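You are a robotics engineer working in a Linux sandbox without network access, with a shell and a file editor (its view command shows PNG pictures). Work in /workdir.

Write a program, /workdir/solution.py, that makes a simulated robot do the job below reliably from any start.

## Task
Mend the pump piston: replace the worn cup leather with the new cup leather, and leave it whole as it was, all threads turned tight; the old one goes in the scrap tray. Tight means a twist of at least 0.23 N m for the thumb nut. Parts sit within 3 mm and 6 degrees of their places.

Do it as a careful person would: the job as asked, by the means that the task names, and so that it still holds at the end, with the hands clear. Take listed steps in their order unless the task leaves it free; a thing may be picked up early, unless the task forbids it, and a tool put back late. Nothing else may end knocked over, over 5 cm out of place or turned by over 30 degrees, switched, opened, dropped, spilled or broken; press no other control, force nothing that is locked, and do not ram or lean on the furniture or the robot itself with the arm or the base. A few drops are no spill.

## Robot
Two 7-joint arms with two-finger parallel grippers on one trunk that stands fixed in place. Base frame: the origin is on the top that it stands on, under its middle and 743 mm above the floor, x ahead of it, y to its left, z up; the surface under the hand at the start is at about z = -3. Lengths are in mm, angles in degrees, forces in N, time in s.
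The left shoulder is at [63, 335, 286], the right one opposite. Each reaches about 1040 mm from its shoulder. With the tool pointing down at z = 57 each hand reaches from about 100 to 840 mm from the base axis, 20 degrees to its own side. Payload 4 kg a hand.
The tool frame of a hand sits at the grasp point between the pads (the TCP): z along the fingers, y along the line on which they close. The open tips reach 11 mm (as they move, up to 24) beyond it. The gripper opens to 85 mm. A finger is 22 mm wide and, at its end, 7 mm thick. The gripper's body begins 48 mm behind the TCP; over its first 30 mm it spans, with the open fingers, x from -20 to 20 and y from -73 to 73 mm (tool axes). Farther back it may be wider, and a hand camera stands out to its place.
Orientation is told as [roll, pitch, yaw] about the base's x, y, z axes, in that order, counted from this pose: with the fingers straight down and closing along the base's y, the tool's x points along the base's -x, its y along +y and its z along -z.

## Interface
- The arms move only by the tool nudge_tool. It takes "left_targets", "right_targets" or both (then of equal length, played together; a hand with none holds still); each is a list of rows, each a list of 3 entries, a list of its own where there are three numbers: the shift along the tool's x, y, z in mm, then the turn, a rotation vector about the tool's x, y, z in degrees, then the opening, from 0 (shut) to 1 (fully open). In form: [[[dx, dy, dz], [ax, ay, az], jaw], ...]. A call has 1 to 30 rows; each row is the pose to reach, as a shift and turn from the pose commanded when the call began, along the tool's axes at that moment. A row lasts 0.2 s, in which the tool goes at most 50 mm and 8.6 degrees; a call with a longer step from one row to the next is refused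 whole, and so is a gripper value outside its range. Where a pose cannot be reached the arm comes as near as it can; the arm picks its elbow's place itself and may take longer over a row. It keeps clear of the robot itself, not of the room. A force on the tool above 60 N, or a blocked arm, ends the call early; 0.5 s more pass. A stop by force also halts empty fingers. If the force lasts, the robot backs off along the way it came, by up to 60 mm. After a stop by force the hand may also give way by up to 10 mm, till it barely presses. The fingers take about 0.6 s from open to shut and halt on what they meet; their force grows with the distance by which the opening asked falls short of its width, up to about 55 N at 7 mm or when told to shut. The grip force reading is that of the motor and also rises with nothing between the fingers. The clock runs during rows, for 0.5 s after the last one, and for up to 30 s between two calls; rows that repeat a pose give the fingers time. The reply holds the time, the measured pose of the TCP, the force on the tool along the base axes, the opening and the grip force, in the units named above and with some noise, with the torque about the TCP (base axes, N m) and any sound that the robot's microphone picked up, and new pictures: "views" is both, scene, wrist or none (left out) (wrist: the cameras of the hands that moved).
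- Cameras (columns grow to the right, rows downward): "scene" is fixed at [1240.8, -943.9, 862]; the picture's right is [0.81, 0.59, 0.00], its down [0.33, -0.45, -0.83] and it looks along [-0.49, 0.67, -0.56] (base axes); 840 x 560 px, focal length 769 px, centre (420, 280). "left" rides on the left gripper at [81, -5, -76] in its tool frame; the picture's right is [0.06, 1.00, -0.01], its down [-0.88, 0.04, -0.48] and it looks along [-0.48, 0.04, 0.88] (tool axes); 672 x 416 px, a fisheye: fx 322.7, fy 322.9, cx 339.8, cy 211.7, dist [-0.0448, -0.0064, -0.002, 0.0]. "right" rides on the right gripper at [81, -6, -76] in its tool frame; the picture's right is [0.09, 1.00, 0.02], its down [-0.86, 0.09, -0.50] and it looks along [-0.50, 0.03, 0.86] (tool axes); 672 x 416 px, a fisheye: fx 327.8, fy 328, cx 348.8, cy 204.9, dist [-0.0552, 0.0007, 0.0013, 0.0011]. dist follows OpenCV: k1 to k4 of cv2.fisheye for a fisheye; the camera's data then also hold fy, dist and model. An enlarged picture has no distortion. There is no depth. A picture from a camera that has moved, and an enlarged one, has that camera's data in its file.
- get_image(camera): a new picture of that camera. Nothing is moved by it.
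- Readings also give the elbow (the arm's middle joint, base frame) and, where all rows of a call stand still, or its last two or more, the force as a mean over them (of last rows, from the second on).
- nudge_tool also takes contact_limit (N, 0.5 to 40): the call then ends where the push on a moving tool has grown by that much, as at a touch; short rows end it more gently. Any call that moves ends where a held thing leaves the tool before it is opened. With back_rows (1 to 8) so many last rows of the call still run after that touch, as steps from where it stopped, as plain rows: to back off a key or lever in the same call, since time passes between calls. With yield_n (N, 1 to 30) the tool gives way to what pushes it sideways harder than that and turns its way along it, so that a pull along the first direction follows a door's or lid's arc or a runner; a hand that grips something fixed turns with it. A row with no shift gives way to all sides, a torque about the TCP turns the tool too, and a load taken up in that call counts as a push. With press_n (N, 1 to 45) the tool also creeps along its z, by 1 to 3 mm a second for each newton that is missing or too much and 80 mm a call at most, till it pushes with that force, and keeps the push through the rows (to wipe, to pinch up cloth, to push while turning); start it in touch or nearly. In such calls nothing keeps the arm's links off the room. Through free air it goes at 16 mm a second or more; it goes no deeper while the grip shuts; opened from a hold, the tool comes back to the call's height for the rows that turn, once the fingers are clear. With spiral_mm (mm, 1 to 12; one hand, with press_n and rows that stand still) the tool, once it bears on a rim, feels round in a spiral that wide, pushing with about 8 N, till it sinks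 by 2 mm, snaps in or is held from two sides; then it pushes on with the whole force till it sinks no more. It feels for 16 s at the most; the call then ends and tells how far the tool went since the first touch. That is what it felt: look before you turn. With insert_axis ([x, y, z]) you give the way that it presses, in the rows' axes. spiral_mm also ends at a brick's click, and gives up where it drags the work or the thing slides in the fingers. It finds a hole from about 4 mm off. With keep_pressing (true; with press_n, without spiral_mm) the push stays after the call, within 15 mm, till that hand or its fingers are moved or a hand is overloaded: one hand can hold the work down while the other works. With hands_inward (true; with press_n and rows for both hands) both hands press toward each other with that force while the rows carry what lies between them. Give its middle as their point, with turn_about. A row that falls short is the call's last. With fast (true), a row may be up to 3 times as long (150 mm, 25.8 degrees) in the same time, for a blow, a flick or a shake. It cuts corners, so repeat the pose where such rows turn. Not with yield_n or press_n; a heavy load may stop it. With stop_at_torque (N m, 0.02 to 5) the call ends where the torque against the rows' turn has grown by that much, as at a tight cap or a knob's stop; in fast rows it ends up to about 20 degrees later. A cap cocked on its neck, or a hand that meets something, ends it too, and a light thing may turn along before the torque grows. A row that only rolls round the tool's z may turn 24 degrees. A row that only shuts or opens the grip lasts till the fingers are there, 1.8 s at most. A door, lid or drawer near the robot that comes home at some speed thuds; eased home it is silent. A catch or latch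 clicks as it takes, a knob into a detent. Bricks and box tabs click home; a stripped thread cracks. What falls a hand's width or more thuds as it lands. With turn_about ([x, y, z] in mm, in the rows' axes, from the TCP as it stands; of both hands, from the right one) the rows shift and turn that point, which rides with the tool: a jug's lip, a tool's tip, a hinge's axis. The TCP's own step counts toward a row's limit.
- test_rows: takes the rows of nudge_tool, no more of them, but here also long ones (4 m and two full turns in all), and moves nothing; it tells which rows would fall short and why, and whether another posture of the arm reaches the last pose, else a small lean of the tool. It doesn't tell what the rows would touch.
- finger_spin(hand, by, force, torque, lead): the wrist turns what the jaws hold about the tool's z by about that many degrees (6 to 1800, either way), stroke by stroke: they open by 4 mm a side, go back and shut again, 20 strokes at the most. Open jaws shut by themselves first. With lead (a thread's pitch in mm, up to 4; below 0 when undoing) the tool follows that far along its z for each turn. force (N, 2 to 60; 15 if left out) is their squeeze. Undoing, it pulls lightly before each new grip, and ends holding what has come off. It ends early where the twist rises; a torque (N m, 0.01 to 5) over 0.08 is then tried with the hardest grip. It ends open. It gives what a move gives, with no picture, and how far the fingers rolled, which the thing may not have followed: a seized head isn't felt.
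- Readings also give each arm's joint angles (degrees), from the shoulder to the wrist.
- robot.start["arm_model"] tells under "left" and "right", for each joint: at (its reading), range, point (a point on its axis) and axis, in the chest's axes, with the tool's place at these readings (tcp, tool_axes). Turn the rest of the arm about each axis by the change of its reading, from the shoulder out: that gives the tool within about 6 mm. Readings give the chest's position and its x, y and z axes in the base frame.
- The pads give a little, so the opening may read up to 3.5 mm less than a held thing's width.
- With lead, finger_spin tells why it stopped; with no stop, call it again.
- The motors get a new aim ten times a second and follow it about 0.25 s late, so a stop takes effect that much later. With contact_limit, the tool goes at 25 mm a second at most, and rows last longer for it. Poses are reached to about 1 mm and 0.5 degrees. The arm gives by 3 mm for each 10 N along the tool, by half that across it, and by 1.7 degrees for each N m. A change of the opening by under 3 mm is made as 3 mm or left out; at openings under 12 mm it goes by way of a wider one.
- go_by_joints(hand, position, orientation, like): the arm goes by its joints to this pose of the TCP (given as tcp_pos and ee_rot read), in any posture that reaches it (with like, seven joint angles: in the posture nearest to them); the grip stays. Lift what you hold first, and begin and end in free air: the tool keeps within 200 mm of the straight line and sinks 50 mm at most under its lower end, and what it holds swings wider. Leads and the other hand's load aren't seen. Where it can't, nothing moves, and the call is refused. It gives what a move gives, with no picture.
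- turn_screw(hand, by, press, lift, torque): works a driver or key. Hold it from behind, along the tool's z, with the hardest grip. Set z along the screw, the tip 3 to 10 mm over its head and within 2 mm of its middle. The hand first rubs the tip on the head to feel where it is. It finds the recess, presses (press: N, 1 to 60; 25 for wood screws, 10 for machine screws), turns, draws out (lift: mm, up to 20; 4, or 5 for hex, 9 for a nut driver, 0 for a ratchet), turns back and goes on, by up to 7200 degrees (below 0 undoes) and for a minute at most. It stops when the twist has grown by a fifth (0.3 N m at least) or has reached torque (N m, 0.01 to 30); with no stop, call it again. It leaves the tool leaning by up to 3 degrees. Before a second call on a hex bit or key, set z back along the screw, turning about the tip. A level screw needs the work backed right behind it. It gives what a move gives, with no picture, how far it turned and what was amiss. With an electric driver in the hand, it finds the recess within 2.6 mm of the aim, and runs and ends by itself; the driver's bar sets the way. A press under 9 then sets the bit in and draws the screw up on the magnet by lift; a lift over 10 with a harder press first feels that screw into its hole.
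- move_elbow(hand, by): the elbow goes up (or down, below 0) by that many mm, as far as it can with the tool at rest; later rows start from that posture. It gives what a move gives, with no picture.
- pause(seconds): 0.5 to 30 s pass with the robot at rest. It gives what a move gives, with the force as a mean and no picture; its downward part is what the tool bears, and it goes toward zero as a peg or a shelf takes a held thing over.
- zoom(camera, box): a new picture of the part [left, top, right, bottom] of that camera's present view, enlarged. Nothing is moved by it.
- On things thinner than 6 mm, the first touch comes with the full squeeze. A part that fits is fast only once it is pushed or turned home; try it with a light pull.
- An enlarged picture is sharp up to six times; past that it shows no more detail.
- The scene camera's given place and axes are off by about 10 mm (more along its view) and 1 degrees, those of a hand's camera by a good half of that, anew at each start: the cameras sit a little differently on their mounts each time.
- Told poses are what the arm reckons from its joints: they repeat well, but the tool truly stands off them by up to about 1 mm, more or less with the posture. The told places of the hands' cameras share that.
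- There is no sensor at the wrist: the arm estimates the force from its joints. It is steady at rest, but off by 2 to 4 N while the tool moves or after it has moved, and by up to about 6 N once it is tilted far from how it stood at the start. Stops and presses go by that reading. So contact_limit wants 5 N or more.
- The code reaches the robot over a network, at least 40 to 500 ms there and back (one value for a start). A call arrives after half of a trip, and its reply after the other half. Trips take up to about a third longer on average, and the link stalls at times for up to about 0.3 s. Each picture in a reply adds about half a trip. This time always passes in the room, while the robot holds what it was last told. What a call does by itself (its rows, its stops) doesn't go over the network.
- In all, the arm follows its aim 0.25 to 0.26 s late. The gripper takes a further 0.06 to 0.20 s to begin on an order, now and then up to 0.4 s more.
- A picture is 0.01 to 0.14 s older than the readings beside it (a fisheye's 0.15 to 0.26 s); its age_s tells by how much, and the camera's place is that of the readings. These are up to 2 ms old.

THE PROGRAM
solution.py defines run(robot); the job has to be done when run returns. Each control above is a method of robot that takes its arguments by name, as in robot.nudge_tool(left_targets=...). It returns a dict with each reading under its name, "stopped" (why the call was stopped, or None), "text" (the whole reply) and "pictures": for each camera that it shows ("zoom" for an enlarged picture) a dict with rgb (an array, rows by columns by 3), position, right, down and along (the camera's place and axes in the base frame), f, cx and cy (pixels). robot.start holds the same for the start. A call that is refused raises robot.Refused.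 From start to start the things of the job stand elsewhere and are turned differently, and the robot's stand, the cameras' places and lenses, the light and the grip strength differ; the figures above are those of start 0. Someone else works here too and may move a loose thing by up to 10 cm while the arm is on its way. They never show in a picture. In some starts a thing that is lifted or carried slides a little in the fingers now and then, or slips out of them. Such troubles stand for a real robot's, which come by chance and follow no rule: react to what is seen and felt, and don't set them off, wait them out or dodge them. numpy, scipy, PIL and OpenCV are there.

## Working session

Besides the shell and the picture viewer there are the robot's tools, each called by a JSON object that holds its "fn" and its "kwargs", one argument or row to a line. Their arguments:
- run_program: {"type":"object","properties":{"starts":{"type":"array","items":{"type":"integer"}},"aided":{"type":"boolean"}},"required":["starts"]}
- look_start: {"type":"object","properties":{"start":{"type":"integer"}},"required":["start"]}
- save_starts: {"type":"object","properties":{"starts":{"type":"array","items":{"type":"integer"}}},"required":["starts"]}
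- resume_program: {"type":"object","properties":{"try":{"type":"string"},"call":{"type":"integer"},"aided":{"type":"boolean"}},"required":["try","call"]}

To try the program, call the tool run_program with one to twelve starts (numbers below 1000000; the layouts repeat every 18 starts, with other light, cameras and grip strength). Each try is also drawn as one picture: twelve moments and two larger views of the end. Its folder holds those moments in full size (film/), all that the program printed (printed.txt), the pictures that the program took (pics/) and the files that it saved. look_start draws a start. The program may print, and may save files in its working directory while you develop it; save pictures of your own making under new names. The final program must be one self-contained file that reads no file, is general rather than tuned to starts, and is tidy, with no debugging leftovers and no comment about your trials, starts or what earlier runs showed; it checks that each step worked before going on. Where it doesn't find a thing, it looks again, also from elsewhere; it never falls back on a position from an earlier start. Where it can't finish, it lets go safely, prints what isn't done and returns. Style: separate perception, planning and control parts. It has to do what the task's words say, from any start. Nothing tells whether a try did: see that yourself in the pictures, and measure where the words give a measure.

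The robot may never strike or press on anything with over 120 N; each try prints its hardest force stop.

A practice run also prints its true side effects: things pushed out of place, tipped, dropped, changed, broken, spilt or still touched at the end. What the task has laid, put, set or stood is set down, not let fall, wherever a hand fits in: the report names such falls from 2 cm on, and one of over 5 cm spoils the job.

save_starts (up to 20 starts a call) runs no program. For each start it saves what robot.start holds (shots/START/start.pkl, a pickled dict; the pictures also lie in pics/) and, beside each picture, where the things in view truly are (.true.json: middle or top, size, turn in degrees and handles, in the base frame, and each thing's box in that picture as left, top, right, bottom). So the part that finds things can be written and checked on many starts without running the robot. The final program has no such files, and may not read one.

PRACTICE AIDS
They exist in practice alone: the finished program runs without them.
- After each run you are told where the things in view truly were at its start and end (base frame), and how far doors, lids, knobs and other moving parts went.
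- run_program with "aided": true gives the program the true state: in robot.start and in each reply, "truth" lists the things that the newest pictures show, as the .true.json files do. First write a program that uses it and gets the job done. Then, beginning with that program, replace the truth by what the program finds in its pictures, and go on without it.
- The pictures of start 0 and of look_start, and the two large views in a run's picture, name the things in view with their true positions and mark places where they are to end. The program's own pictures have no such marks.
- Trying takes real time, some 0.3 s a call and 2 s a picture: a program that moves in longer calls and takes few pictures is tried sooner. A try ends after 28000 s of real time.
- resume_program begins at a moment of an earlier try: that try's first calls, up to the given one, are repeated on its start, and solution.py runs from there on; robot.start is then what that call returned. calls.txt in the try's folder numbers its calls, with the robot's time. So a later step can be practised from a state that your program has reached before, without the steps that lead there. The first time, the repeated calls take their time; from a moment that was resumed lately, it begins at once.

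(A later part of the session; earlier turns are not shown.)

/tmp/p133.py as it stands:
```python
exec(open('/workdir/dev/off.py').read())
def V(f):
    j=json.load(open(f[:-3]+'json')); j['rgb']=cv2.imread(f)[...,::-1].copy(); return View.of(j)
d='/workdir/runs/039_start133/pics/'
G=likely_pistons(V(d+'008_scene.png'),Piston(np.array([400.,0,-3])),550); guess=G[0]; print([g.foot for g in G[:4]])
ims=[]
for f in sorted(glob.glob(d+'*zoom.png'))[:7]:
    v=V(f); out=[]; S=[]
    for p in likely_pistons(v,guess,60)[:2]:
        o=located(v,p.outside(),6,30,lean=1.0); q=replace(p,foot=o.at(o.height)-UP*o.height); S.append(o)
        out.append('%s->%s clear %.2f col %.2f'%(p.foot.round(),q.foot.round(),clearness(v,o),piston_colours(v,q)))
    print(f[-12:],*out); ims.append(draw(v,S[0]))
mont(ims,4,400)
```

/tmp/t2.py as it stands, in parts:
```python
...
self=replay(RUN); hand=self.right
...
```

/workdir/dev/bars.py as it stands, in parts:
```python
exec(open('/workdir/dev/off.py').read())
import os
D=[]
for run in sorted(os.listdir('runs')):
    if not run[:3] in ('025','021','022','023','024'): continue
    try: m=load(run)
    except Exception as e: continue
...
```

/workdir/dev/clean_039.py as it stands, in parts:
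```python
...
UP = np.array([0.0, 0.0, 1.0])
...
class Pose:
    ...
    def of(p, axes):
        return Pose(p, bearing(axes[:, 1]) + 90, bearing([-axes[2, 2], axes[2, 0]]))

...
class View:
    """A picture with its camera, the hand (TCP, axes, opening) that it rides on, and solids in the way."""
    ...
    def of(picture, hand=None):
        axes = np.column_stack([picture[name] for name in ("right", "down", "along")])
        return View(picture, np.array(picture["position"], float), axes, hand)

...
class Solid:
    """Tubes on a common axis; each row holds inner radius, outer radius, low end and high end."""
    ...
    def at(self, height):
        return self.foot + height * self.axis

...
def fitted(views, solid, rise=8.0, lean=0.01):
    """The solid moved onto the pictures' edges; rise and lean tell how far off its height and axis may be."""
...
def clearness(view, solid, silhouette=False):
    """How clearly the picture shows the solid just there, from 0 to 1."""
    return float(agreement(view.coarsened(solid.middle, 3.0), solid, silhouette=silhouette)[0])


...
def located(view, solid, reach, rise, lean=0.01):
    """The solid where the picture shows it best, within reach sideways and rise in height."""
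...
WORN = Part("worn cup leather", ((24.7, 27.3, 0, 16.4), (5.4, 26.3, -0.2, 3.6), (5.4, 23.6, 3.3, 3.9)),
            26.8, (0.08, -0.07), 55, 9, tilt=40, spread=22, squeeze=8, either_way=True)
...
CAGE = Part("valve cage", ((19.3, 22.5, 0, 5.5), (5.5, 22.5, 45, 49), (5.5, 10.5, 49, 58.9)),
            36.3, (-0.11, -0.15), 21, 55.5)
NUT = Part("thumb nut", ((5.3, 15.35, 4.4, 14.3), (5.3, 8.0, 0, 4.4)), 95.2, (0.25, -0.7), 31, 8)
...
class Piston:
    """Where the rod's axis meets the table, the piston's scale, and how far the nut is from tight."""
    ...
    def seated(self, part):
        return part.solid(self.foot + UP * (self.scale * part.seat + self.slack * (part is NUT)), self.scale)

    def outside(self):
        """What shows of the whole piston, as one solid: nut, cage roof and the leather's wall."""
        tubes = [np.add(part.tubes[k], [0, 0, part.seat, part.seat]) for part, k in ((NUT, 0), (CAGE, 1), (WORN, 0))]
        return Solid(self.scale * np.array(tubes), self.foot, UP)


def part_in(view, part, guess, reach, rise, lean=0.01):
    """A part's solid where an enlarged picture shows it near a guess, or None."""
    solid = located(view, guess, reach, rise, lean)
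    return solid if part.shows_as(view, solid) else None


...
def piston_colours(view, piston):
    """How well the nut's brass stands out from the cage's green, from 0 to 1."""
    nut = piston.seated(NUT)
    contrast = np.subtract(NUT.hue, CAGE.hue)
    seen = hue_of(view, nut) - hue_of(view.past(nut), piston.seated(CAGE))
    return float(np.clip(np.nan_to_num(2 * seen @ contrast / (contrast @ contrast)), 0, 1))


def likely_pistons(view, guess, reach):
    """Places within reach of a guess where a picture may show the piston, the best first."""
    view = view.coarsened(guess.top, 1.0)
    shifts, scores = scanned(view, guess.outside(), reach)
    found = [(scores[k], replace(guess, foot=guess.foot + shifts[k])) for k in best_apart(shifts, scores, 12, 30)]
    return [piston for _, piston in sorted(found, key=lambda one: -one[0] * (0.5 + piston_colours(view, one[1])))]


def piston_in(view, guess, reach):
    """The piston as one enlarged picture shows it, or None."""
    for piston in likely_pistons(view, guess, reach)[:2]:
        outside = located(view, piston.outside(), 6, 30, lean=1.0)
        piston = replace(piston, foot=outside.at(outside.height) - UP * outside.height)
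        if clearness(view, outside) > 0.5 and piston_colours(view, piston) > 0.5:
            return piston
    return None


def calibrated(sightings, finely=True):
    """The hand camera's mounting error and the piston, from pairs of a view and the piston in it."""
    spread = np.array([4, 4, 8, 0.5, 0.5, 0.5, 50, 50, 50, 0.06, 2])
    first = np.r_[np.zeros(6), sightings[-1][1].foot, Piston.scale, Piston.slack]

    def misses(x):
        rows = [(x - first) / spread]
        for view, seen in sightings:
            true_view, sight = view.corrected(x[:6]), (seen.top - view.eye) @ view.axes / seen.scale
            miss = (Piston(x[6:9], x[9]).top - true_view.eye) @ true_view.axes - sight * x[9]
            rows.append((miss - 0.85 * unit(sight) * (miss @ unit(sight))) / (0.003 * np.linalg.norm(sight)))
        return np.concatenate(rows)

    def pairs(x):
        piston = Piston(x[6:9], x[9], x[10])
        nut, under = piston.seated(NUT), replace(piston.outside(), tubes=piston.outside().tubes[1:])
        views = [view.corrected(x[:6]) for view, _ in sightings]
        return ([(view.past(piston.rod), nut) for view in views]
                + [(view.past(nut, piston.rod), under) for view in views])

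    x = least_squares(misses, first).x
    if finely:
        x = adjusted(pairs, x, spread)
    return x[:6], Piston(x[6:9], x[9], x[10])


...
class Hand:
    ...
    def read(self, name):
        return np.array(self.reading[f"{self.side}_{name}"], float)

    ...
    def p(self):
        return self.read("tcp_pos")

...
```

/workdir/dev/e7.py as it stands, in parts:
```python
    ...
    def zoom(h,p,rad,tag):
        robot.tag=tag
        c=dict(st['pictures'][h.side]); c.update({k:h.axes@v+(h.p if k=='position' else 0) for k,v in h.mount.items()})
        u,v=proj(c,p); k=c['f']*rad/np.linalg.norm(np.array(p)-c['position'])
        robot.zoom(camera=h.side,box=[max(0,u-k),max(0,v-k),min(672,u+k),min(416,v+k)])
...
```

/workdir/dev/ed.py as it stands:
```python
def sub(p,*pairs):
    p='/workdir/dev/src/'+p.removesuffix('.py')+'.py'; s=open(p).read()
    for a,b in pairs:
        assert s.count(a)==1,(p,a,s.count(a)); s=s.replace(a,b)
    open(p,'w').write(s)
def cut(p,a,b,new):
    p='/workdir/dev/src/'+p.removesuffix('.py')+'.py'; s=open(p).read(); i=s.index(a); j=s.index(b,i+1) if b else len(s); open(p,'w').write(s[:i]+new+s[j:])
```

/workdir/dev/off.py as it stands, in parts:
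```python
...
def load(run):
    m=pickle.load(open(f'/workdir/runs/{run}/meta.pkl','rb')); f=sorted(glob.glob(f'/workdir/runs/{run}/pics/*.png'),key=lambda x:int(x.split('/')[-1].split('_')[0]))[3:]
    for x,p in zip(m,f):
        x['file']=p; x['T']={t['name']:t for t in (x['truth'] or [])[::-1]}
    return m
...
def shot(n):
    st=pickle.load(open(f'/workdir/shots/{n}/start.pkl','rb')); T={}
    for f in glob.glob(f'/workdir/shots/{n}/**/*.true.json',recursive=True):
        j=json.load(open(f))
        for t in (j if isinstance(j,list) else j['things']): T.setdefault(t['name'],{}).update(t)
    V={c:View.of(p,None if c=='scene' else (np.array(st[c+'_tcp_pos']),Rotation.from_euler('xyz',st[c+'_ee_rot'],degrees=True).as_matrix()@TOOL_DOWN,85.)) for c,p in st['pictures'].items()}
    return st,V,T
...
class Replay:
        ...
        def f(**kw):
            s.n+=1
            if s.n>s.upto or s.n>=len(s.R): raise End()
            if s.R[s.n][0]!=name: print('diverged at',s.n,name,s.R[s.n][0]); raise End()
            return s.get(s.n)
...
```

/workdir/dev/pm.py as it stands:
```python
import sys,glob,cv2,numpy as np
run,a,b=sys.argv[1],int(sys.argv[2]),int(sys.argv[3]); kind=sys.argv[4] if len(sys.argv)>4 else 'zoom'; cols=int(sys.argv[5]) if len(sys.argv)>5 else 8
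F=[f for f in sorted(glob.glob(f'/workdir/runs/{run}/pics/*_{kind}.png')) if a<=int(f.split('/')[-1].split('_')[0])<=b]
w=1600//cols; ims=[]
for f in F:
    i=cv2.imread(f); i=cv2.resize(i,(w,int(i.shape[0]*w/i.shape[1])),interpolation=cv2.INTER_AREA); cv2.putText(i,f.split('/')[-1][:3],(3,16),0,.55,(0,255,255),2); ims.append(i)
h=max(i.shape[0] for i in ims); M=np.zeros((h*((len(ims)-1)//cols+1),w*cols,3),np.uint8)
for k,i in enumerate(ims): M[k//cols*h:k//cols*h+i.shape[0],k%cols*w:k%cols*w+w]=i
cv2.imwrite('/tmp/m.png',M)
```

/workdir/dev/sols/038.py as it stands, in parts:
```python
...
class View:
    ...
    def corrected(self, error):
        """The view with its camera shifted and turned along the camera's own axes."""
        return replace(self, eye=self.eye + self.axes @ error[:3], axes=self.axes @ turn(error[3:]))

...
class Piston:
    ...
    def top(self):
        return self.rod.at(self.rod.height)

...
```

View /tmp/m.png

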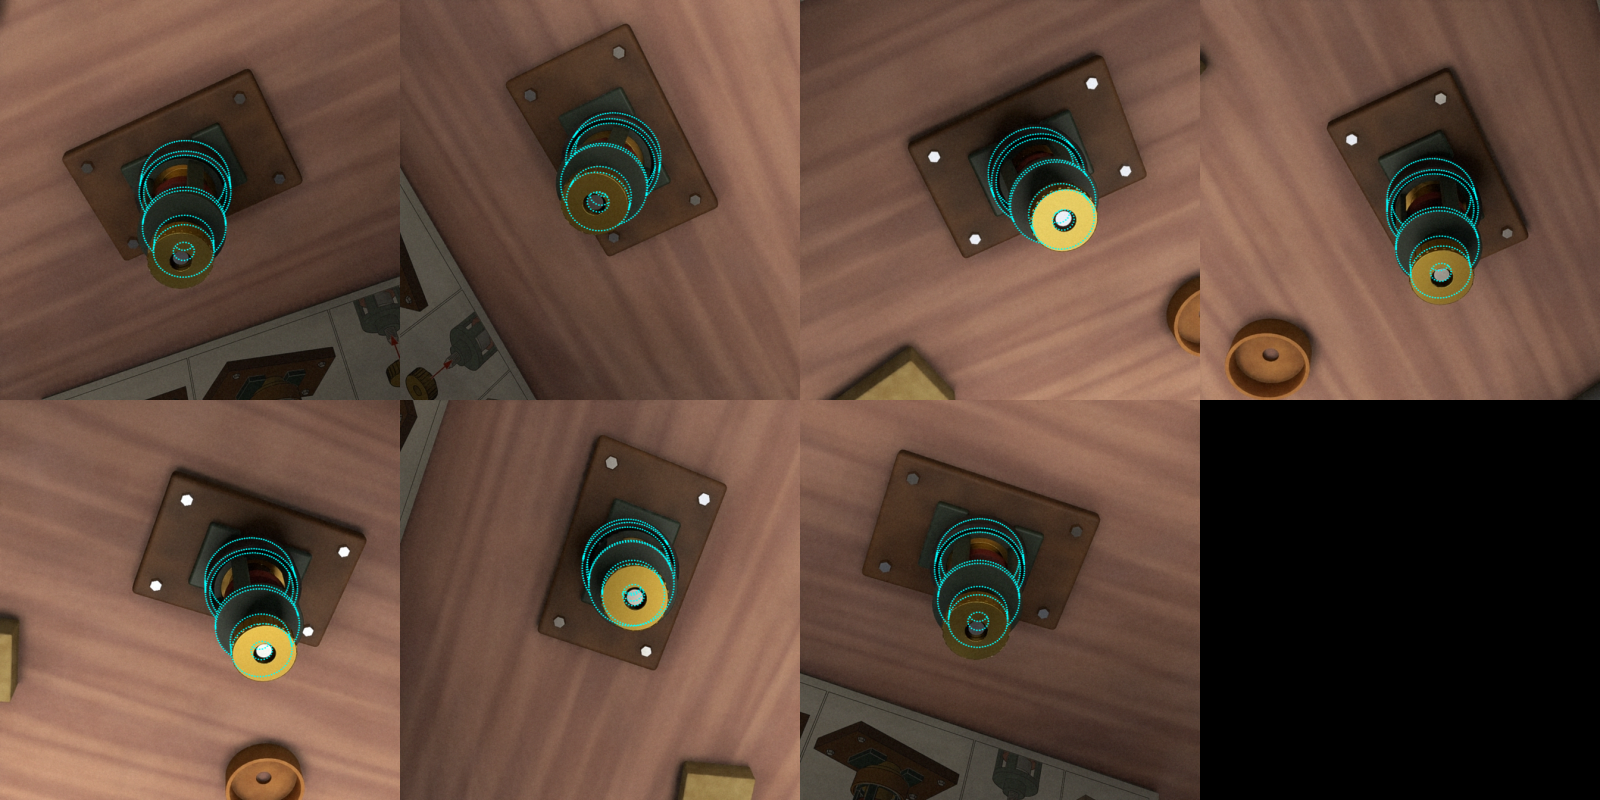

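```bash
cd /workdir && python - <<'E'
exec(open('dev/ed.py').read())
cut('12_parts','''        tubes = [np.add(part.tubes[k]''','''

def part_in''','''        tubes = [self.seated(part).tubes[k] + np.multiply([0, 0, 1, 1], self.seated(part).foot[2] - self.table)
                 for part, k in ((NUT, 0), (CAGE, 1), (WORN, 0))]
        return Solid(np.array(tubes), self.foot, UP)
''')
cut('12_parts','def piston_in(','def calibrated(','''def piston_in(view, guess, reach):
    """The piston as one enlarged picture shows it, with its nut tight or short of that; or None."""
    for likely in likely_pistons(view, guess, reach)[:2]:
        fits = [(located(view, replace(likely, slack=slack).outside(), 6, 40, lean=1.0), slack) for slack in (0, 2, 4)]
        outside, slack = max(fits, key=lambda fit: clearness(view, fit[0]))
        piston = replace(likely, foot=outside.at(outside.height) - UP * outside.height, slack=slack)
        if clearness(view, outside) > 0.45 and piston_colours(view, piston) > 0.5:
            return piston
    return None


''')
sub('12_parts',('Piston.scale, Piston.slack]','Piston.scale, np.mean([seen.slack for _, seen in sightings])]'))
E
cat > dev/sv.py <<'E'
import sys
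exec(open('/workdir/dev/off.py').read())
if sys.argv[1]!='new': exec(open(sys.argv[1]).read())
def V(f):
    j=json.load(open(f[:-3]+'json')); j['rgb']=cv2.imread(f)[...,::-1].copy(); return View.of(j)
for d in sys.argv[2:]:
    t0=time.process_time(); n=int(d.split('start')[1]); T=shot(n%18)[2]; c=np.array(T['valve cage']['centre'])
    F=sorted(glob.glob(d+'/pics/*.png'),key=lambda x:int(x.split('/')[-1].split('_')[0]))[3:]
    guess=likely_pistons(V(F[0]),Piston(np.array([400.,0,-3])),550)[0]; F=F[1:]; far=[]; near=[]
    while len(F)>1 and 'zoom' not in F[0] and 'zoom' in F[1]: far.append(V(F[1])); F=F[2:]
    while F and 'zoom' in F[0]: near.append(V(F[0])); F=F[1:]
    def see(vs,g,r):
        S=[(v,piston_in(v,g,r)) for v in vs]
        return [s for s in S if s[1]],' '.join('%.0f/%.0f'%(100*clearness(v,fitted([v],p.outside(),1,1)),p.slack) if p else '--' for v,p in S)
    S,a=see(far[:7],guess,60); b=''; P=None
    if len(S)>1:
        e,P=calibrated(S,False)
        if near: N,b=see(near,P,20); e,P=calibrated(S+N)
    print(n,n%18,a,'|',b,'|',P and '%s s%.3f sl%.1f'%((P.seated(CAGE).middle-c).round(1),P.scale,P.slack),'%.0fs'%(time.process_time()-t0),flush=True)
E
export OMP_NUM_THREADS=1 OPENBLAS_NUM_THREADS=1; R=$(ls -d runs/039_* runs/032_* runs/026_*); (python dev/sv.py dev/clean_039.py $R > /tmp/sv_old.txt &); timeout 570 python dev/sv.py new $R > /tmp/sv_new.txt; paste -d'\n' /tmp/sv_old.txt /tmp/sv_new.txt
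```

```text
100 10 73/1 72/1 76/1 75/1 | 76/1 84/1 80/1 72/1 | [-0.6  0.7 -0. ] s0.961 sl-0.1 10s
100 10 73/0 72/0 76/0 75/0 | 76/0 84/0 80/0 72/0 | [-0.6  0.7 -0. ] s0.961 sl-0.1 13s
101 11 74/1 78/1 76/1 79/1 | 76/1 86/1 75/1 69/1 | [-0.1  0.4 -1. ] s0.971 sl1.3 9s
101 11 75/2 79/2 78/2 79/0 | 78/2 86/0 77/2 72/2 | [-0.1  0.4 -1. ] s0.972 sl1.3 13s
102 12 77/1 75/1 79/1 79/1 | 78/1 84/1 82/1 76/1 | [-0.4 -0.1  0.8] s1.041 sl0.4 10s
102 12 77/0 77/2 81/2 79/2 | 78/0 83/2 82/0 76/0 | [-0.4 -0.1  0.8] s1.041 sl0.4 14s
103 13 79/1 68/1 72/1 | 74/1 84/1 78/1 66/1 | [1.  0.5 1.1] s0.984 sl1.9 8s
103 13 80/2 72/4 75/2 | 82/2 84/0 83/2 69/2 | [1.  0.5 1.1] s0.985 sl1.9 12s
104 14 73/1 78/1 76/1 76/1 | 71/1 79/1 70/1 62/1 | [-0.6 -0.8  1.2] s1.078 sl2.8 9s
104 14 76/4 80/2 82/2 82/4 | 77/2 80/2 79/2 71/2 | [-0.6 -0.8  1.2] s1.078 sl2.8 13s
105 15 72/1 75/1 76/1 77/1 | 74/1 83/1 79/1 70/1 | [-0.7  0.3  0.2] s0.989 sl1.5 11s
105 15 74/2 75/2 77/2 77/0 | 76/2 83/0 80/2 72/2 | [-0.7  0.3  0.2] s0.989 sl1.6 14s
106 16 75/1 70/1 80/1 80/1 | 70/1 82/1 74/1 69/1 | [-0.3  0.6 -0.1] s1.005 sl2.4 8s
106 16 78/2 73/4 80/0 81/4 | 77/2 81/2 79/2 75/2 | [-0.3  0.5 -0.1] s1.004 sl2.4 14s
107 17 79/1 78/1 78/1 80/1 | 78/1 83/1 80/1 72/1 | [ 0.5 -0.3 -0.2] s1.062 sl-0.2 7s
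107 17 79/0 78/0 78/0 80/0 | 78/0 83/0 80/0 72/0 | [ 0.5 -0.3 -0.2] s1.062 sl-0.2 13s
108 0 79/1 78/1 78/1 78/1 | 73/1 89/1 81/1 76/1 | [-0.2  0.3  1.3] s0.988 sl-0.2 11s
108 0 79/0 78/0 78/0 78/0 | 73/0 89/0 81/0 76/0 | [-0.2  0.3  1.3] s0.988 sl-0.2 15s
109 1 80/1 76/1 82/1 83/1 | 77/1 86/1 79/1 75/1 | [ 0.4 -0.1  0.1] s1.038 sl1.9 11s
109 1 81/2 78/2 83/2 84/2 | 79/2 85/0 81/2 78/2 | [ 0.4 -0.1  0.1] s1.038 sl1.9 16s
110 2 71/1 76/1 78/1 73/1 | 68/1 85/1 70/1 65/1 | [-0.   0.1  0.7] s1.056 sl2.9 10s
110 2 74/4 78/4 81/2 80/2 | 78/2 85/0 78/2 74/4 | [-0.   0.1  0.7] s1.056 sl2.9 14s
111 3 82/1 84/1 83/1 81/1 | 81/1 90/1 81/1 76/1 | [-0.6  0.1 -0.8] s1.088 sl-0.1 10s
111 3 82/0 84/0 83/0 82/0 | 81/0 90/0 82/0 76/0 | [-0.6  0.1 -0.8] s1.088 sl-0.1 15s
112 4 70/1 75/1 77/1 78/1 | 74/1 81/1 79/1 72/1 | [ 0.1 -0.1 -0.5] s1.002 sl0.8 10s
112 4 70/0 76/2 77/0 78/0 | 75/2 80/0 79/0 72/0 | [ 0.1 -0.1 -0.5] s1.002 sl0.8 16s
113 5 83/1 84/1 82/1 84/1 | 78/1 89/1 83/1 80/1 | [-0.6  0.3  0.3] s0.978 sl1.3 11s
113 5 82/2 84/2 82/2 85/2 | 80/0 86/2 83/0 80/2 | [-0.6  0.3  0.3] s0.978 sl1.3 17s
114 6 73/1 75/1 77/1 79/1 | 77/1 82/1 78/1 69/1 | [0.9 0.  0.3] s1.094 sl0.7 11s
114 6 73/0 75/0 76/0 79/0 | 78/0 83/2 77/0 69/0 | [0.9 0.  0.3] s1.094 sl0.7 17s
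115 7 77/1 76/1 78/1 79/1 | 76/1 78/1 75/1 69/1 | [0.1 0.3 1.1] s1.104 sl1.9 10s
115 7 79/2 77/2 79/4 80/2 | 78/2 79/0 79/2 74/2 | [0.1 0.3 1. ] s1.104 sl1.9 16s
116 8 79/1 81/1 82/1 79/1 | 78/1 86/1 81/1 79/1 | [ 0.3 -0.3  1.3] s1.025 sl0.4 11s
116 8 79/0 81/0 82/0 80/2 | 77/0 87/0 82/0 79/0 | [ 0.3 -0.3  1.3] s1.025 sl0.4 17s
117 9 78/1 77/1 79/1 76/1 | 75/1 85/1 81/1 76/1 | [-0.9  0.1 -0.1] s1.022 sl0.3 12s
117 9 78/0 77/0 79/0 76/0 | 75/0 86/0 81/0 76/0 | [-0.9  0.1 -0.1] s1.022 sl0.3 18s
118 10 77/1 77/1 80/1 82/1 | 79/1 82/1 80/1 71/1 | [-0.1  0.3  0.2] s0.968 sl0.0 12s
118 10 77/0 77/0 80/0 82/0 | 79/0 83/2 80/0 72/0 | [-0.1  0.3  0.2] s0.968 sl0.0 17s
119 11 76/1 73/1 80/1 81/1 | 77/1 81/1 75/1 68/1 | [-0.5 -0.3 -0.1] s0.961 sl1.5 12s
119 11 77/2 75/2 80/0 81/2 | 78/2 82/2 78/2 71/2 | [-0.5 -0.3 -0.1] s0.961 sl1.5 16s
120 12 77/1 79/1 79/1 78/1 | 79/1 89/1 80/1 75/1 | [-0.2 -0.2  0.7] s1.038 sl0.7 12s
120 12 77/0 79/0 79/2 78/0 | 79/0 89/0 80/0 75/0 | [-0.2 -0.2  0.7] s1.038 sl0.7 16s
121 13 78/1 80/1 79/1 81/1 | 72/1 82/1 79/1 74/1 | [-0.  -0.  -0.3] s0.991 sl2.0 8s
121 13 80/2 81/2 82/2 81/0 | 77/2 82/2 84/2 79/2 | [-0.  -0.  -0.3] s0.992 sl2.0 13s
122 14 75/1 83/1 70/1 69/1 | 69/1 88/1 69/1 69/1 | [-0.8  0.2  0.1] s1.093 sl2.9 13s
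122 14 79/4 83/0 78/2 81/4 | 79/2 90/2 80/2 76/2 | [-1.   0.2 -0.7] s1.100 sl3.1 19s
123 15 63/1 65/1 76/1 73/1 | 75/1 78/1 74/1 63/1 | [-0.2 -0.1 -0.6] s0.991 sl1.4 11s
123 15 67/2 67/2 76/0 75/2 | 76/2 78/2 76/2 67/2 | [-0.2 -0.1 -0.6] s0.991 sl1.4 16s
124 16 70/1 73/1 78/1 79/1 | 70/1 87/1 72/1 66/1 | [-0.1  0.4  0.2] s0.997 sl2.2 11s
124 16 75/2 77/2 80/2 79/2 | 75/2 87/0 81/2 75/2 | [-0.1  0.4  0.2] s0.997 sl2.2 15s
125 17 73/1 78/1 76/1 79/1 | 75/1 83/1 78/1 72/1 | [ 0.3  0.  -1.9] s1.072 sl-0.5 12s
125 17 73/0 78/0 76/0 79/0 | 75/0 83/0 78/0 72/0 | [ 0.3 -0.  -2. ] s1.073 sl-0.5 16s
126 0 76/1 76/1 79/1 81/1 | 77/1 85/1 80/1 73/1 | [-0.6  0.1  0.6] s0.993 sl0.0 12s
126 0 76/0 76/2 79/0 81/0 | 76/0 85/0 81/0 73/0 | [-0.6  0.1  0.6] s0.993 sl0.0 17s
127 1 81/1 79/1 79/1 80/1 | 75/1 86/1 73/1 75/1 | [-0.4  0.1 -0.4] s1.037 sl1.9 11s
127 1 83/2 81/2 80/4 80/4 | 76/2 86/0 79/2 80/2 | [-0.4  0.1 -0.4] s1.037 sl1.9 16s
128 2 68/1 76/1 79/1 75/1 | 68/1 83/1 71/1 64/1 | [0.4 0.2 0.5] s1.058 sl2.8 12s
128 2 73/4 78/2 82/2 81/4 | 78/4 83/0 82/2 73/4 | [0.4 0.2 0.5] s1.058 sl2.8 16s
129 3 81/1 81/1 81/1 80/1 | 80/1 88/1 81/1 75/1 | [-0.3  0.2  0. ] s1.091 sl-0.1 12s
129 3 81/0 81/0 81/0 80/0 | 80/0 88/0 81/0 75/0 | [-0.3  0.2 -0. ] s1.092 sl-0.1 17s
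130 4 83/1 81/1 79/1 81/1 | 76/1 88/1 81/1 79/1 | [0.4 0.2 0.1] s0.999 sl0.6 11s
130 4 83/0 81/0 79/0 81/0 | 77/2 88/0 81/0 79/0 | [0.4 0.2 0.1] s0.999 sl0.6 16s
131 5 78/1 82/1 79/1 79/1 | 78/1 88/1 77/1 74/1 | [-0.6  0.6 -0.1] s0.984 sl1.3 12s
131 5 79/2 82/2 80/2 79/0 | 79/0 87/0 78/0 76/2 | [-0.6  0.6 -0.1] s0.984 sl1.3 17s
132 6 77/1 81/1 80/1 82/1 | 79/1 87/1 81/1 72/1 | [ 1.4 -0.6  0.9] s1.089 sl0.6 12s
132 6 78/2 81/0 80/0 82/0 | 79/0 87/0 81/0 72/2 | [ 1.4 -0.6  0.9] s1.089 sl0.6 17s
133 7 -- -- 58/1 -- -- -- -- |  | None 12s
133 7 63/4 70/4 73/2 60/4 71/0 73/4 69/2 |  | [ 0.1  0.  19.7] s1.084 sl2.9 17s
134 8 76/1 74/1 78/1 80/1 | 77/1 82/1 79/1 72/1 | [0.6 0.6 0. ] s1.022 sl0.5 11s
134 8 76/0 74/2 78/0 80/0 | 78/0 83/2 79/0 72/0 | [0.5 0.6 0. ] s1.022 sl0.5 15s
135 9 80/1 78/1 83/1 82/1 | 81/1 86/1 83/1 79/1 | [1.  0.6 0.2] s1.022 sl0.3 13s
135 9 80/0 78/0 83/0 82/0 | 82/0 86/0 83/0 79/0 | [1.  0.6 0.2] s1.022 sl0.3 17s
```

```bash
cd /workdir && export OMP_NUM_THREADS=1; sed -i 's/located(v,p.outside(),6,30,lean=1.0)/located(v,replace(p,slack=1).outside(),6,80,lean=1.0)/; s/guess,60)\[:2\]/guess,60)[:1]/' /tmp/p133.py && python /tmp/p133.py; grep -h '#< survey' runs/*/log.txt runs/*/printed.txt | sed -E 's/.*\)\) (\[[^]]*\]) Obl.*/\1/' | grep '^\[' | tr -d '[]' | awk '{printf "%s ", $3}'
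```

```text
[array([571.85, -45.33,  -3.  ]), array([760., 420.,  -3.]), array([ 686.89, -212.33,   -3.  ]), array([791.72, 372.37,  -3.  ])]
012_zoom.png [596. -27.  -3.]->[584. -50.  45.] clear 0.68 col 1.00
016_zoom.png [585. -43.  -3.]->[598. -51.  42.] clear 0.71 col 1.00
020_zoom.png [602. -49.  -3.]->[598. -34.  42.] clear 0.74 col 1.00
024_zoom.png [611. -40.  -3.]->[583. -32.  45.] clear 0.74 col 1.00
029_zoom.png [607. -51.  -3.]->[593. -27.  44.] clear 0.73 col 1.00
033_zoom.png [593. -51.  -3.]->[600. -43.  42.] clear 0.73 col 1.00
037_zoom.png [586. -35.  -3.]->[593. -54.  44.] clear 0.68 col 1.00
6.2 -0.3 3.2 6.9 0.1 0.6 3.5 -5.3 16.1 10.1 3.8 10.9 8. -1.6 7.6 6.5 -12. -0.7 10.5 -0.1 7.7 -12. 0.4 8.3 -12.2 7.5 7.2 -11.8 -1.7 2.5 -9.1 -15.2 -1.2 7. 3.6 6.1 1.1 6.4 -8.5 -12.4 3.5 4. 1.6 6.4 -8.7 -12.3 3.9 4.5 3.1 1. -2. -11.7 -0.4 -3.9 -1.2 0.1 -0.3 -3.5 -6.1 16.6 -0.6 0.1 6.5 1.2 -1.6 -8.4 3.2 6.6 0.4 3. 7.1 -0.8 3.1 0.2 0.9 -10.2 7.2 -10.6 -3.5 -6.6 -5.3 
```

```bash
cd /workdir && python - <<'E'
exec(open('dev/ed.py').read())
sub('12_parts',('outside(), 6, 40, lean=1.0), slack) for slack in (0, 2, 4)]','outside(), 10, 70, lean=1.0), slack) for slack in (0, 3)]'))
s=open('dev/sv.py').read()
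s=s.replace("    def see(vs","""    import os
    if os.environ.get('X'):
        g=np.random.default_rng(n+int(os.environ['X'])); X=np.r_[g.normal(0,3,2),g.choice([-18,18]),g.choice([-.6,.6]),g.normal(0,.4,2)]
        far=[v.corrected(X) for v in far]; near=[v.corrected(X) for v in near]
    def see(vs""").replace("        if near: N,b","        a+=' dz%.0f'%(P.top[2]-c[2]-T['valve cage']['size'][2]/58.9*43.7)\n        if near: N,b").replace("'%.0fs'%","P and e.round(1)[2:4],'%.0fs'%")
open('dev/sv.py','w').write(s)
E
export OMP_NUM_THREADS=1 OPENBLAS_NUM_THREADS=1; python dev/sv.py new runs/039_start133;  (X=1 timeout 540 python dev/sv.py new $(ls -d runs/039_* runs/026_start10[0-5]) > /tmp/sv_old.txt &); X=1 timeout 545 python dev/sv.py new $(ls -d runs/032_* runs/026_start10[6-9] runs/026_start11*) > /tmp/sv_new.txt; cat /tmp/sv_old.txt /tmp/sv_new.txt
```

```text
133 7 69/3 71/3 73/0 73/3 73/3 73/0 68/3 dz18 |  | [ 0.5  0.3 17.8] s1.104 sl2.1 [-2.2 -0. ] 17s
100 10 73/0 72/0 75/0 76/0 dz-21 | 74/0 83/0 79/0 71/0 | [-0.6  0.7  0. ] s0.961 sl-0.1 [24.7 -0.7] 17s
101 11 74/3 78/0 76/0 79/3 dz10 | 76/3 86/0 76/0 71/0 | [-0.1  0.4 -1. ] s0.972 sl1.2 [17.5 -0.7] 17s
102 12 77/0 75/3 80/3 80/0 dz-13 | 78/0 84/0 83/0 76/0 | [-0.4 -0.1  0.8] s1.041 sl0.4 [-24.1   0.4] 17s
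103 13 79/3 72/3 74/3 dz26 | 80/3 84/3 82/3 67/3 | [1.  0.5 1. ] s0.985 sl1.9 [32.9  0.3] 15s
104 14 77/3 80/3 82/3 82/3 dz3 | 77/3 81/3 80/3 71/3 | [-0.6 -0.8  1.2] s1.078 sl2.8 [-18.2   0.4] 16s
105 15 72/0 58/3 77/3 75/3 dz10 | 75/0 84/0 78/0 68/0 | [-0.7  0.3  0.2] s0.989 sl1.5 [25.   0.6] 17s
124 16 75/3 77/3 78/3 79/3 dz-11 | 75/3 85/3 80/3 74/3 | [-0.1  0.4  0.2] s0.997 sl2.2 [22.1  0.1] 15s
125 17 74/0 78/0 75/0 78/0 dz-7 | 74/0 84/0 76/0 72/0 | [ 0.3 -0.  -2. ] s1.073 sl-0.5 [-23.8  -0.3] 16s
126 0 77/0 77/0 78/0 80/0 dz-3 | 76/0 86/0 81/0 72/0 | [-0.6  0.1  0.6] s0.993 sl0.0 [9.3 0.3] 17s
127 1 82/3 80/3 79/3 81/3 dz-12 | 75/3 86/0 78/3 78/3 | [-0.4  0.1 -0.6] s1.037 sl1.8 [-8.1  0.7] 15s
128 2 73/3 79/3 81/3 81/3 dz-16 | 78/3 88/3 82/3 73/3 | [0.4 0.2 0.5] s1.058 sl2.8 [-11.5  -0.5] 16s
129 3 81/0 82/0 81/0 81/0 dz7 | 82/0 90/0 81/0 75/0 | [-0.3  0.2 -0. ] s1.091 sl-0.1 [-16.7   0. ] 17s
130 4 82/0 82/0 79/0 81/0 dz-13 | 78/0 88/0 81/0 79/0 | [0.4 0.2 0.1] s0.999 sl0.5 [-15.   -0.9] 15s
131 5 79/0 82/0 80/3 79/0 dz-14 | 72/3 87/0 77/0 75/0 | [-0.6  0.6 -0.2] s0.984 sl1.3 [21.9 -0.9] 17s
132 6 77/0 80/0 81/0 82/0 dz11 | 79/0 85/0 81/0 72/0 | [ 1.4 -0.6  0.9] s1.089 sl0.5 [7.4 0.8] 17s
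133 7 69/3 72/3 73/0 74/3 72/3 74/3 69/3 dz28 |  | [ 0.7  0.6 27.6] s1.107 sl2.6 [ 4.9 -0.4] 17s
134 8 76/0 73/0 78/0 80/0 dz11 | 78/0 82/0 79/0 72/0 | [0.5 0.5 0. ] s1.022 sl0.5 [33.7 -0.5] 15s
106 16 78/3 73/3 79/3 81/3 dz-47 | 75/3 82/0 79/3 76/3 | [-0.3  0.5 -0.1] s1.004 sl2.4 [-18.5  -0.8] 16s
107 17 78/0 78/0 79/0 80/0 dz5 | 79/0 82/0 80/0 72/0 | [ 0.5 -0.3 -0.2] s1.061 sl-0.2 [9.1 0.4] 14s
108 0 79/0 77/0 78/0 77/0 dz10 | 73/0 89/0 80/0 75/0 | [-0.2  0.3  1.3] s0.988 sl-0.2 [19.4  0. ] 17s
109 1 81/3 78/3 83/3 84/3 dz4 | 78/3 85/0 79/3 77/3 | [ 0.4 -0.1  0.1] s1.038 sl1.9 [24.8 -0.6] 18s
110 2 74/3 78/3 80/3 80/3 dz-23 | 76/3 85/0 80/3 74/3 | [-0.   0.1  0.7] s1.056 sl2.9 [-26.   -0.7] 15s
111 3 82/0 84/0 82/0 81/0 dz-6 | 82/0 88/0 81/0 76/0 | [-0.6  0.1 -0.8] s1.088 sl-0.1 [-23.6  -0.4] 16s
112 4 70/0 74/3 -- 78/0 dz-23 | 75/0 81/0 78/0 71/0 | [ 0.1 -0.1 -0.5] s1.004 sl0.7 [-16.7   0.4] 17s
113 5 82/0 84/0 82/3 85/3 dz5 | 79/0 86/0 82/0 80/0 | [-0.6  0.3  0.3] s0.978 sl1.3 [22.2  0.4] 17s
114 6 73/0 75/0 76/0 79/0 dz-4 | 77/0 82/3 78/0 69/0 | [0.9 0.  0.3] s1.094 sl0.7 [21.3 -0.5] 17s
115 7 79/3 77/3 79/3 80/3 dz-4 | 78/3 79/0 78/3 73/3 | [0.1 0.3 1. ] s1.104 sl1.9 [-1.6  0.2] 15s
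116 8 79/0 80/0 80/3 81/0 dz12 | 76/0 86/0 81/0 78/0 | [ 0.3 -0.3  1.3] s1.025 sl0.4 [29.3 -0.8] 15s
117 9 78/0 78/0 79/0 78/0 dz13 | 75/0 87/0 82/0 76/0 | [-0.9  0.1 -0. ] s1.022 sl0.3 [14.8  0.4] 16s
118 10 77/0 76/0 76/3 -- dz-15 | 79/0 83/0 80/0 72/0 | [-0.2  0.4 -0. ] s0.969 sl0.0 [-13.2  -0.3] 17s
119 11 78/3 75/3 63/3 82/3 dz3 | 75/0 81/3 77/3 70/3 | [-0.5 -0.3 -0.1] s0.961 sl1.5 [-12.8   1.4] 17s
120 12 77/0 79/0 79/3 79/0 dz3 | 78/0 86/0 79/0 75/0 | [-0.2 -0.2  0.7] s1.038 sl0.7 [18.1 -0.7] 16s
121 13 79/3 80/3 81/3 82/3 dz-15 | 75/3 84/0 83/3 77/3 | [-0.  -0.  -0.3] s0.992 sl2.0 [-20.6   0.4] 12s
122 14 80/3 83/3 78/3 81/3 dz-2 | 79/3 89/3 80/3 74/3 | [-1.   0.2 -0.7] s1.100 sl3.0 [-8.1  0.7] 19s
123 15 65/3 67/3 72/3 75/0 dz-22 | 76/0 79/0 74/0 60/0 | [-0.2 -0.1 -0.6] s0.991 sl1.4 [-19.  -1.] 15s
```

```bash
cd /workdir && export OMP_NUM_THREADS=1; cat > /tmp/fp.py <<'E'
exec(open('/workdir/dev/off.py').read())
def V(f):
    j=json.load(open(f[:-3]+'json')); j['rgb']=cv2.imread(f)[...,::-1].copy(); return View.of(j)
d='/workdir/runs/039_start133/pics/'
G=likely_pistons(V(d+'008_scene.png'),Piston(np.array([400.,0,-3])),550)
for f,k in zip(sorted(glob.glob(d+'*zoom.png'))[7:],[1]*4+[2]*4+[3]*2):
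    print(f[-12:],piston_in(V(f),G[k],60),end='; ')
E
python /tmp/fp.py; ls runs/039_start128/pics | grep zoom.png | tr '\n' ' '; python dev/pm.py 039_start128 200 340 zoom 8
```

```text
044_zoom.png None; 049_zoom.png None; 053_zoom.png None; 058_zoom.png None; 066_zoom.png None; 071_zoom.png None; 074_zoom.png None; 078_zoom.png None; 084_zoom.png None; 090_zoom.png None; 011_zoom.png 014_zoom.png 019_zoom.png 022_zoom.png 027_zoom.png 031_zoom.png 035_zoom.png 039_zoom.png 051_zoom.png 208_zoom.png 210_zoom.png 224_zoom.png 232_zoom.png 241_zoom.png 244_zoom.png 252_zoom.png 259_zoom.png 261_zoom.png 271_zoom.png 273_zoom.png 288_zoom.png 291_zoom.png 299_zoom.png 306_zoom.png 308_zoom.png 315_zoom.png 322_zoom.png 324_zoom.png 331_zoom.png 339_zoom.png 341_zoom.png 348_zoom.png 393_zoom.png 
```

View /tmp/m.png

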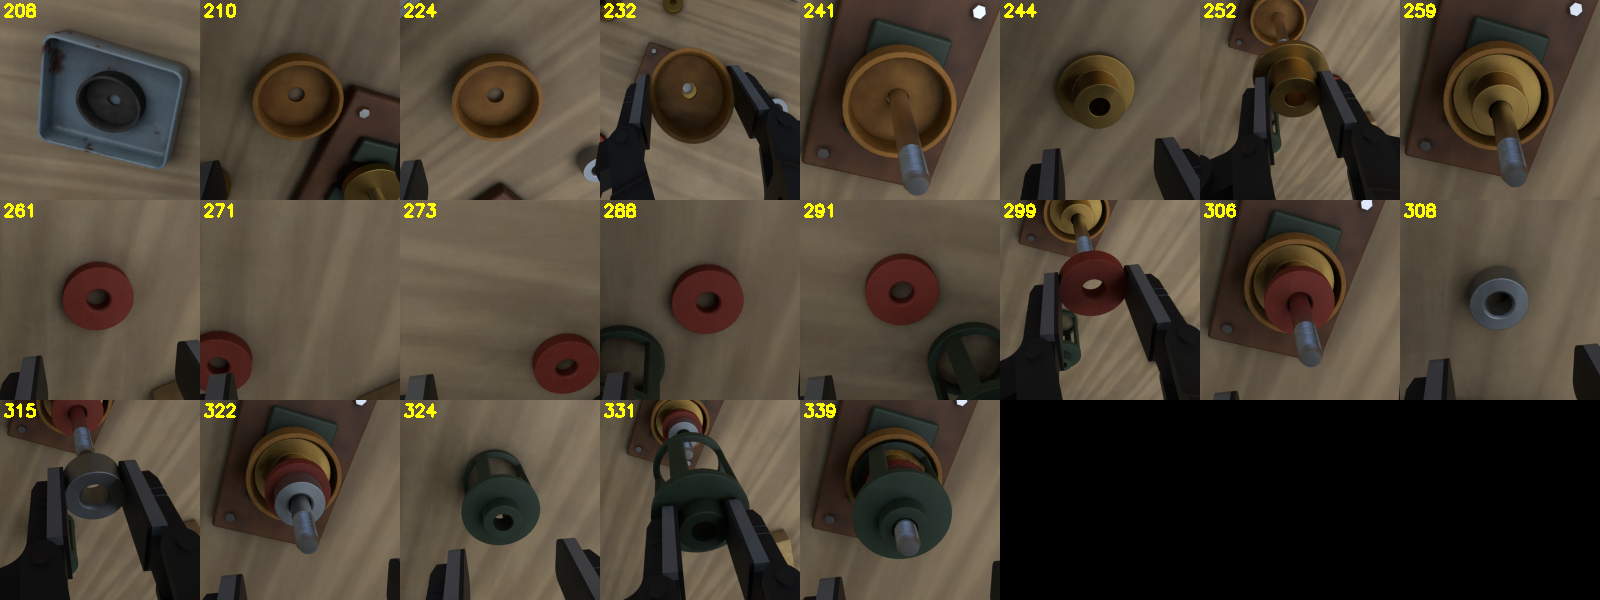

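```bash
cd /workdir && cat dev/src/*.py > solution.py && awk 'length>120' solution.py; cp solution.py dev/clean_040.py
```

```text
(no output)
```

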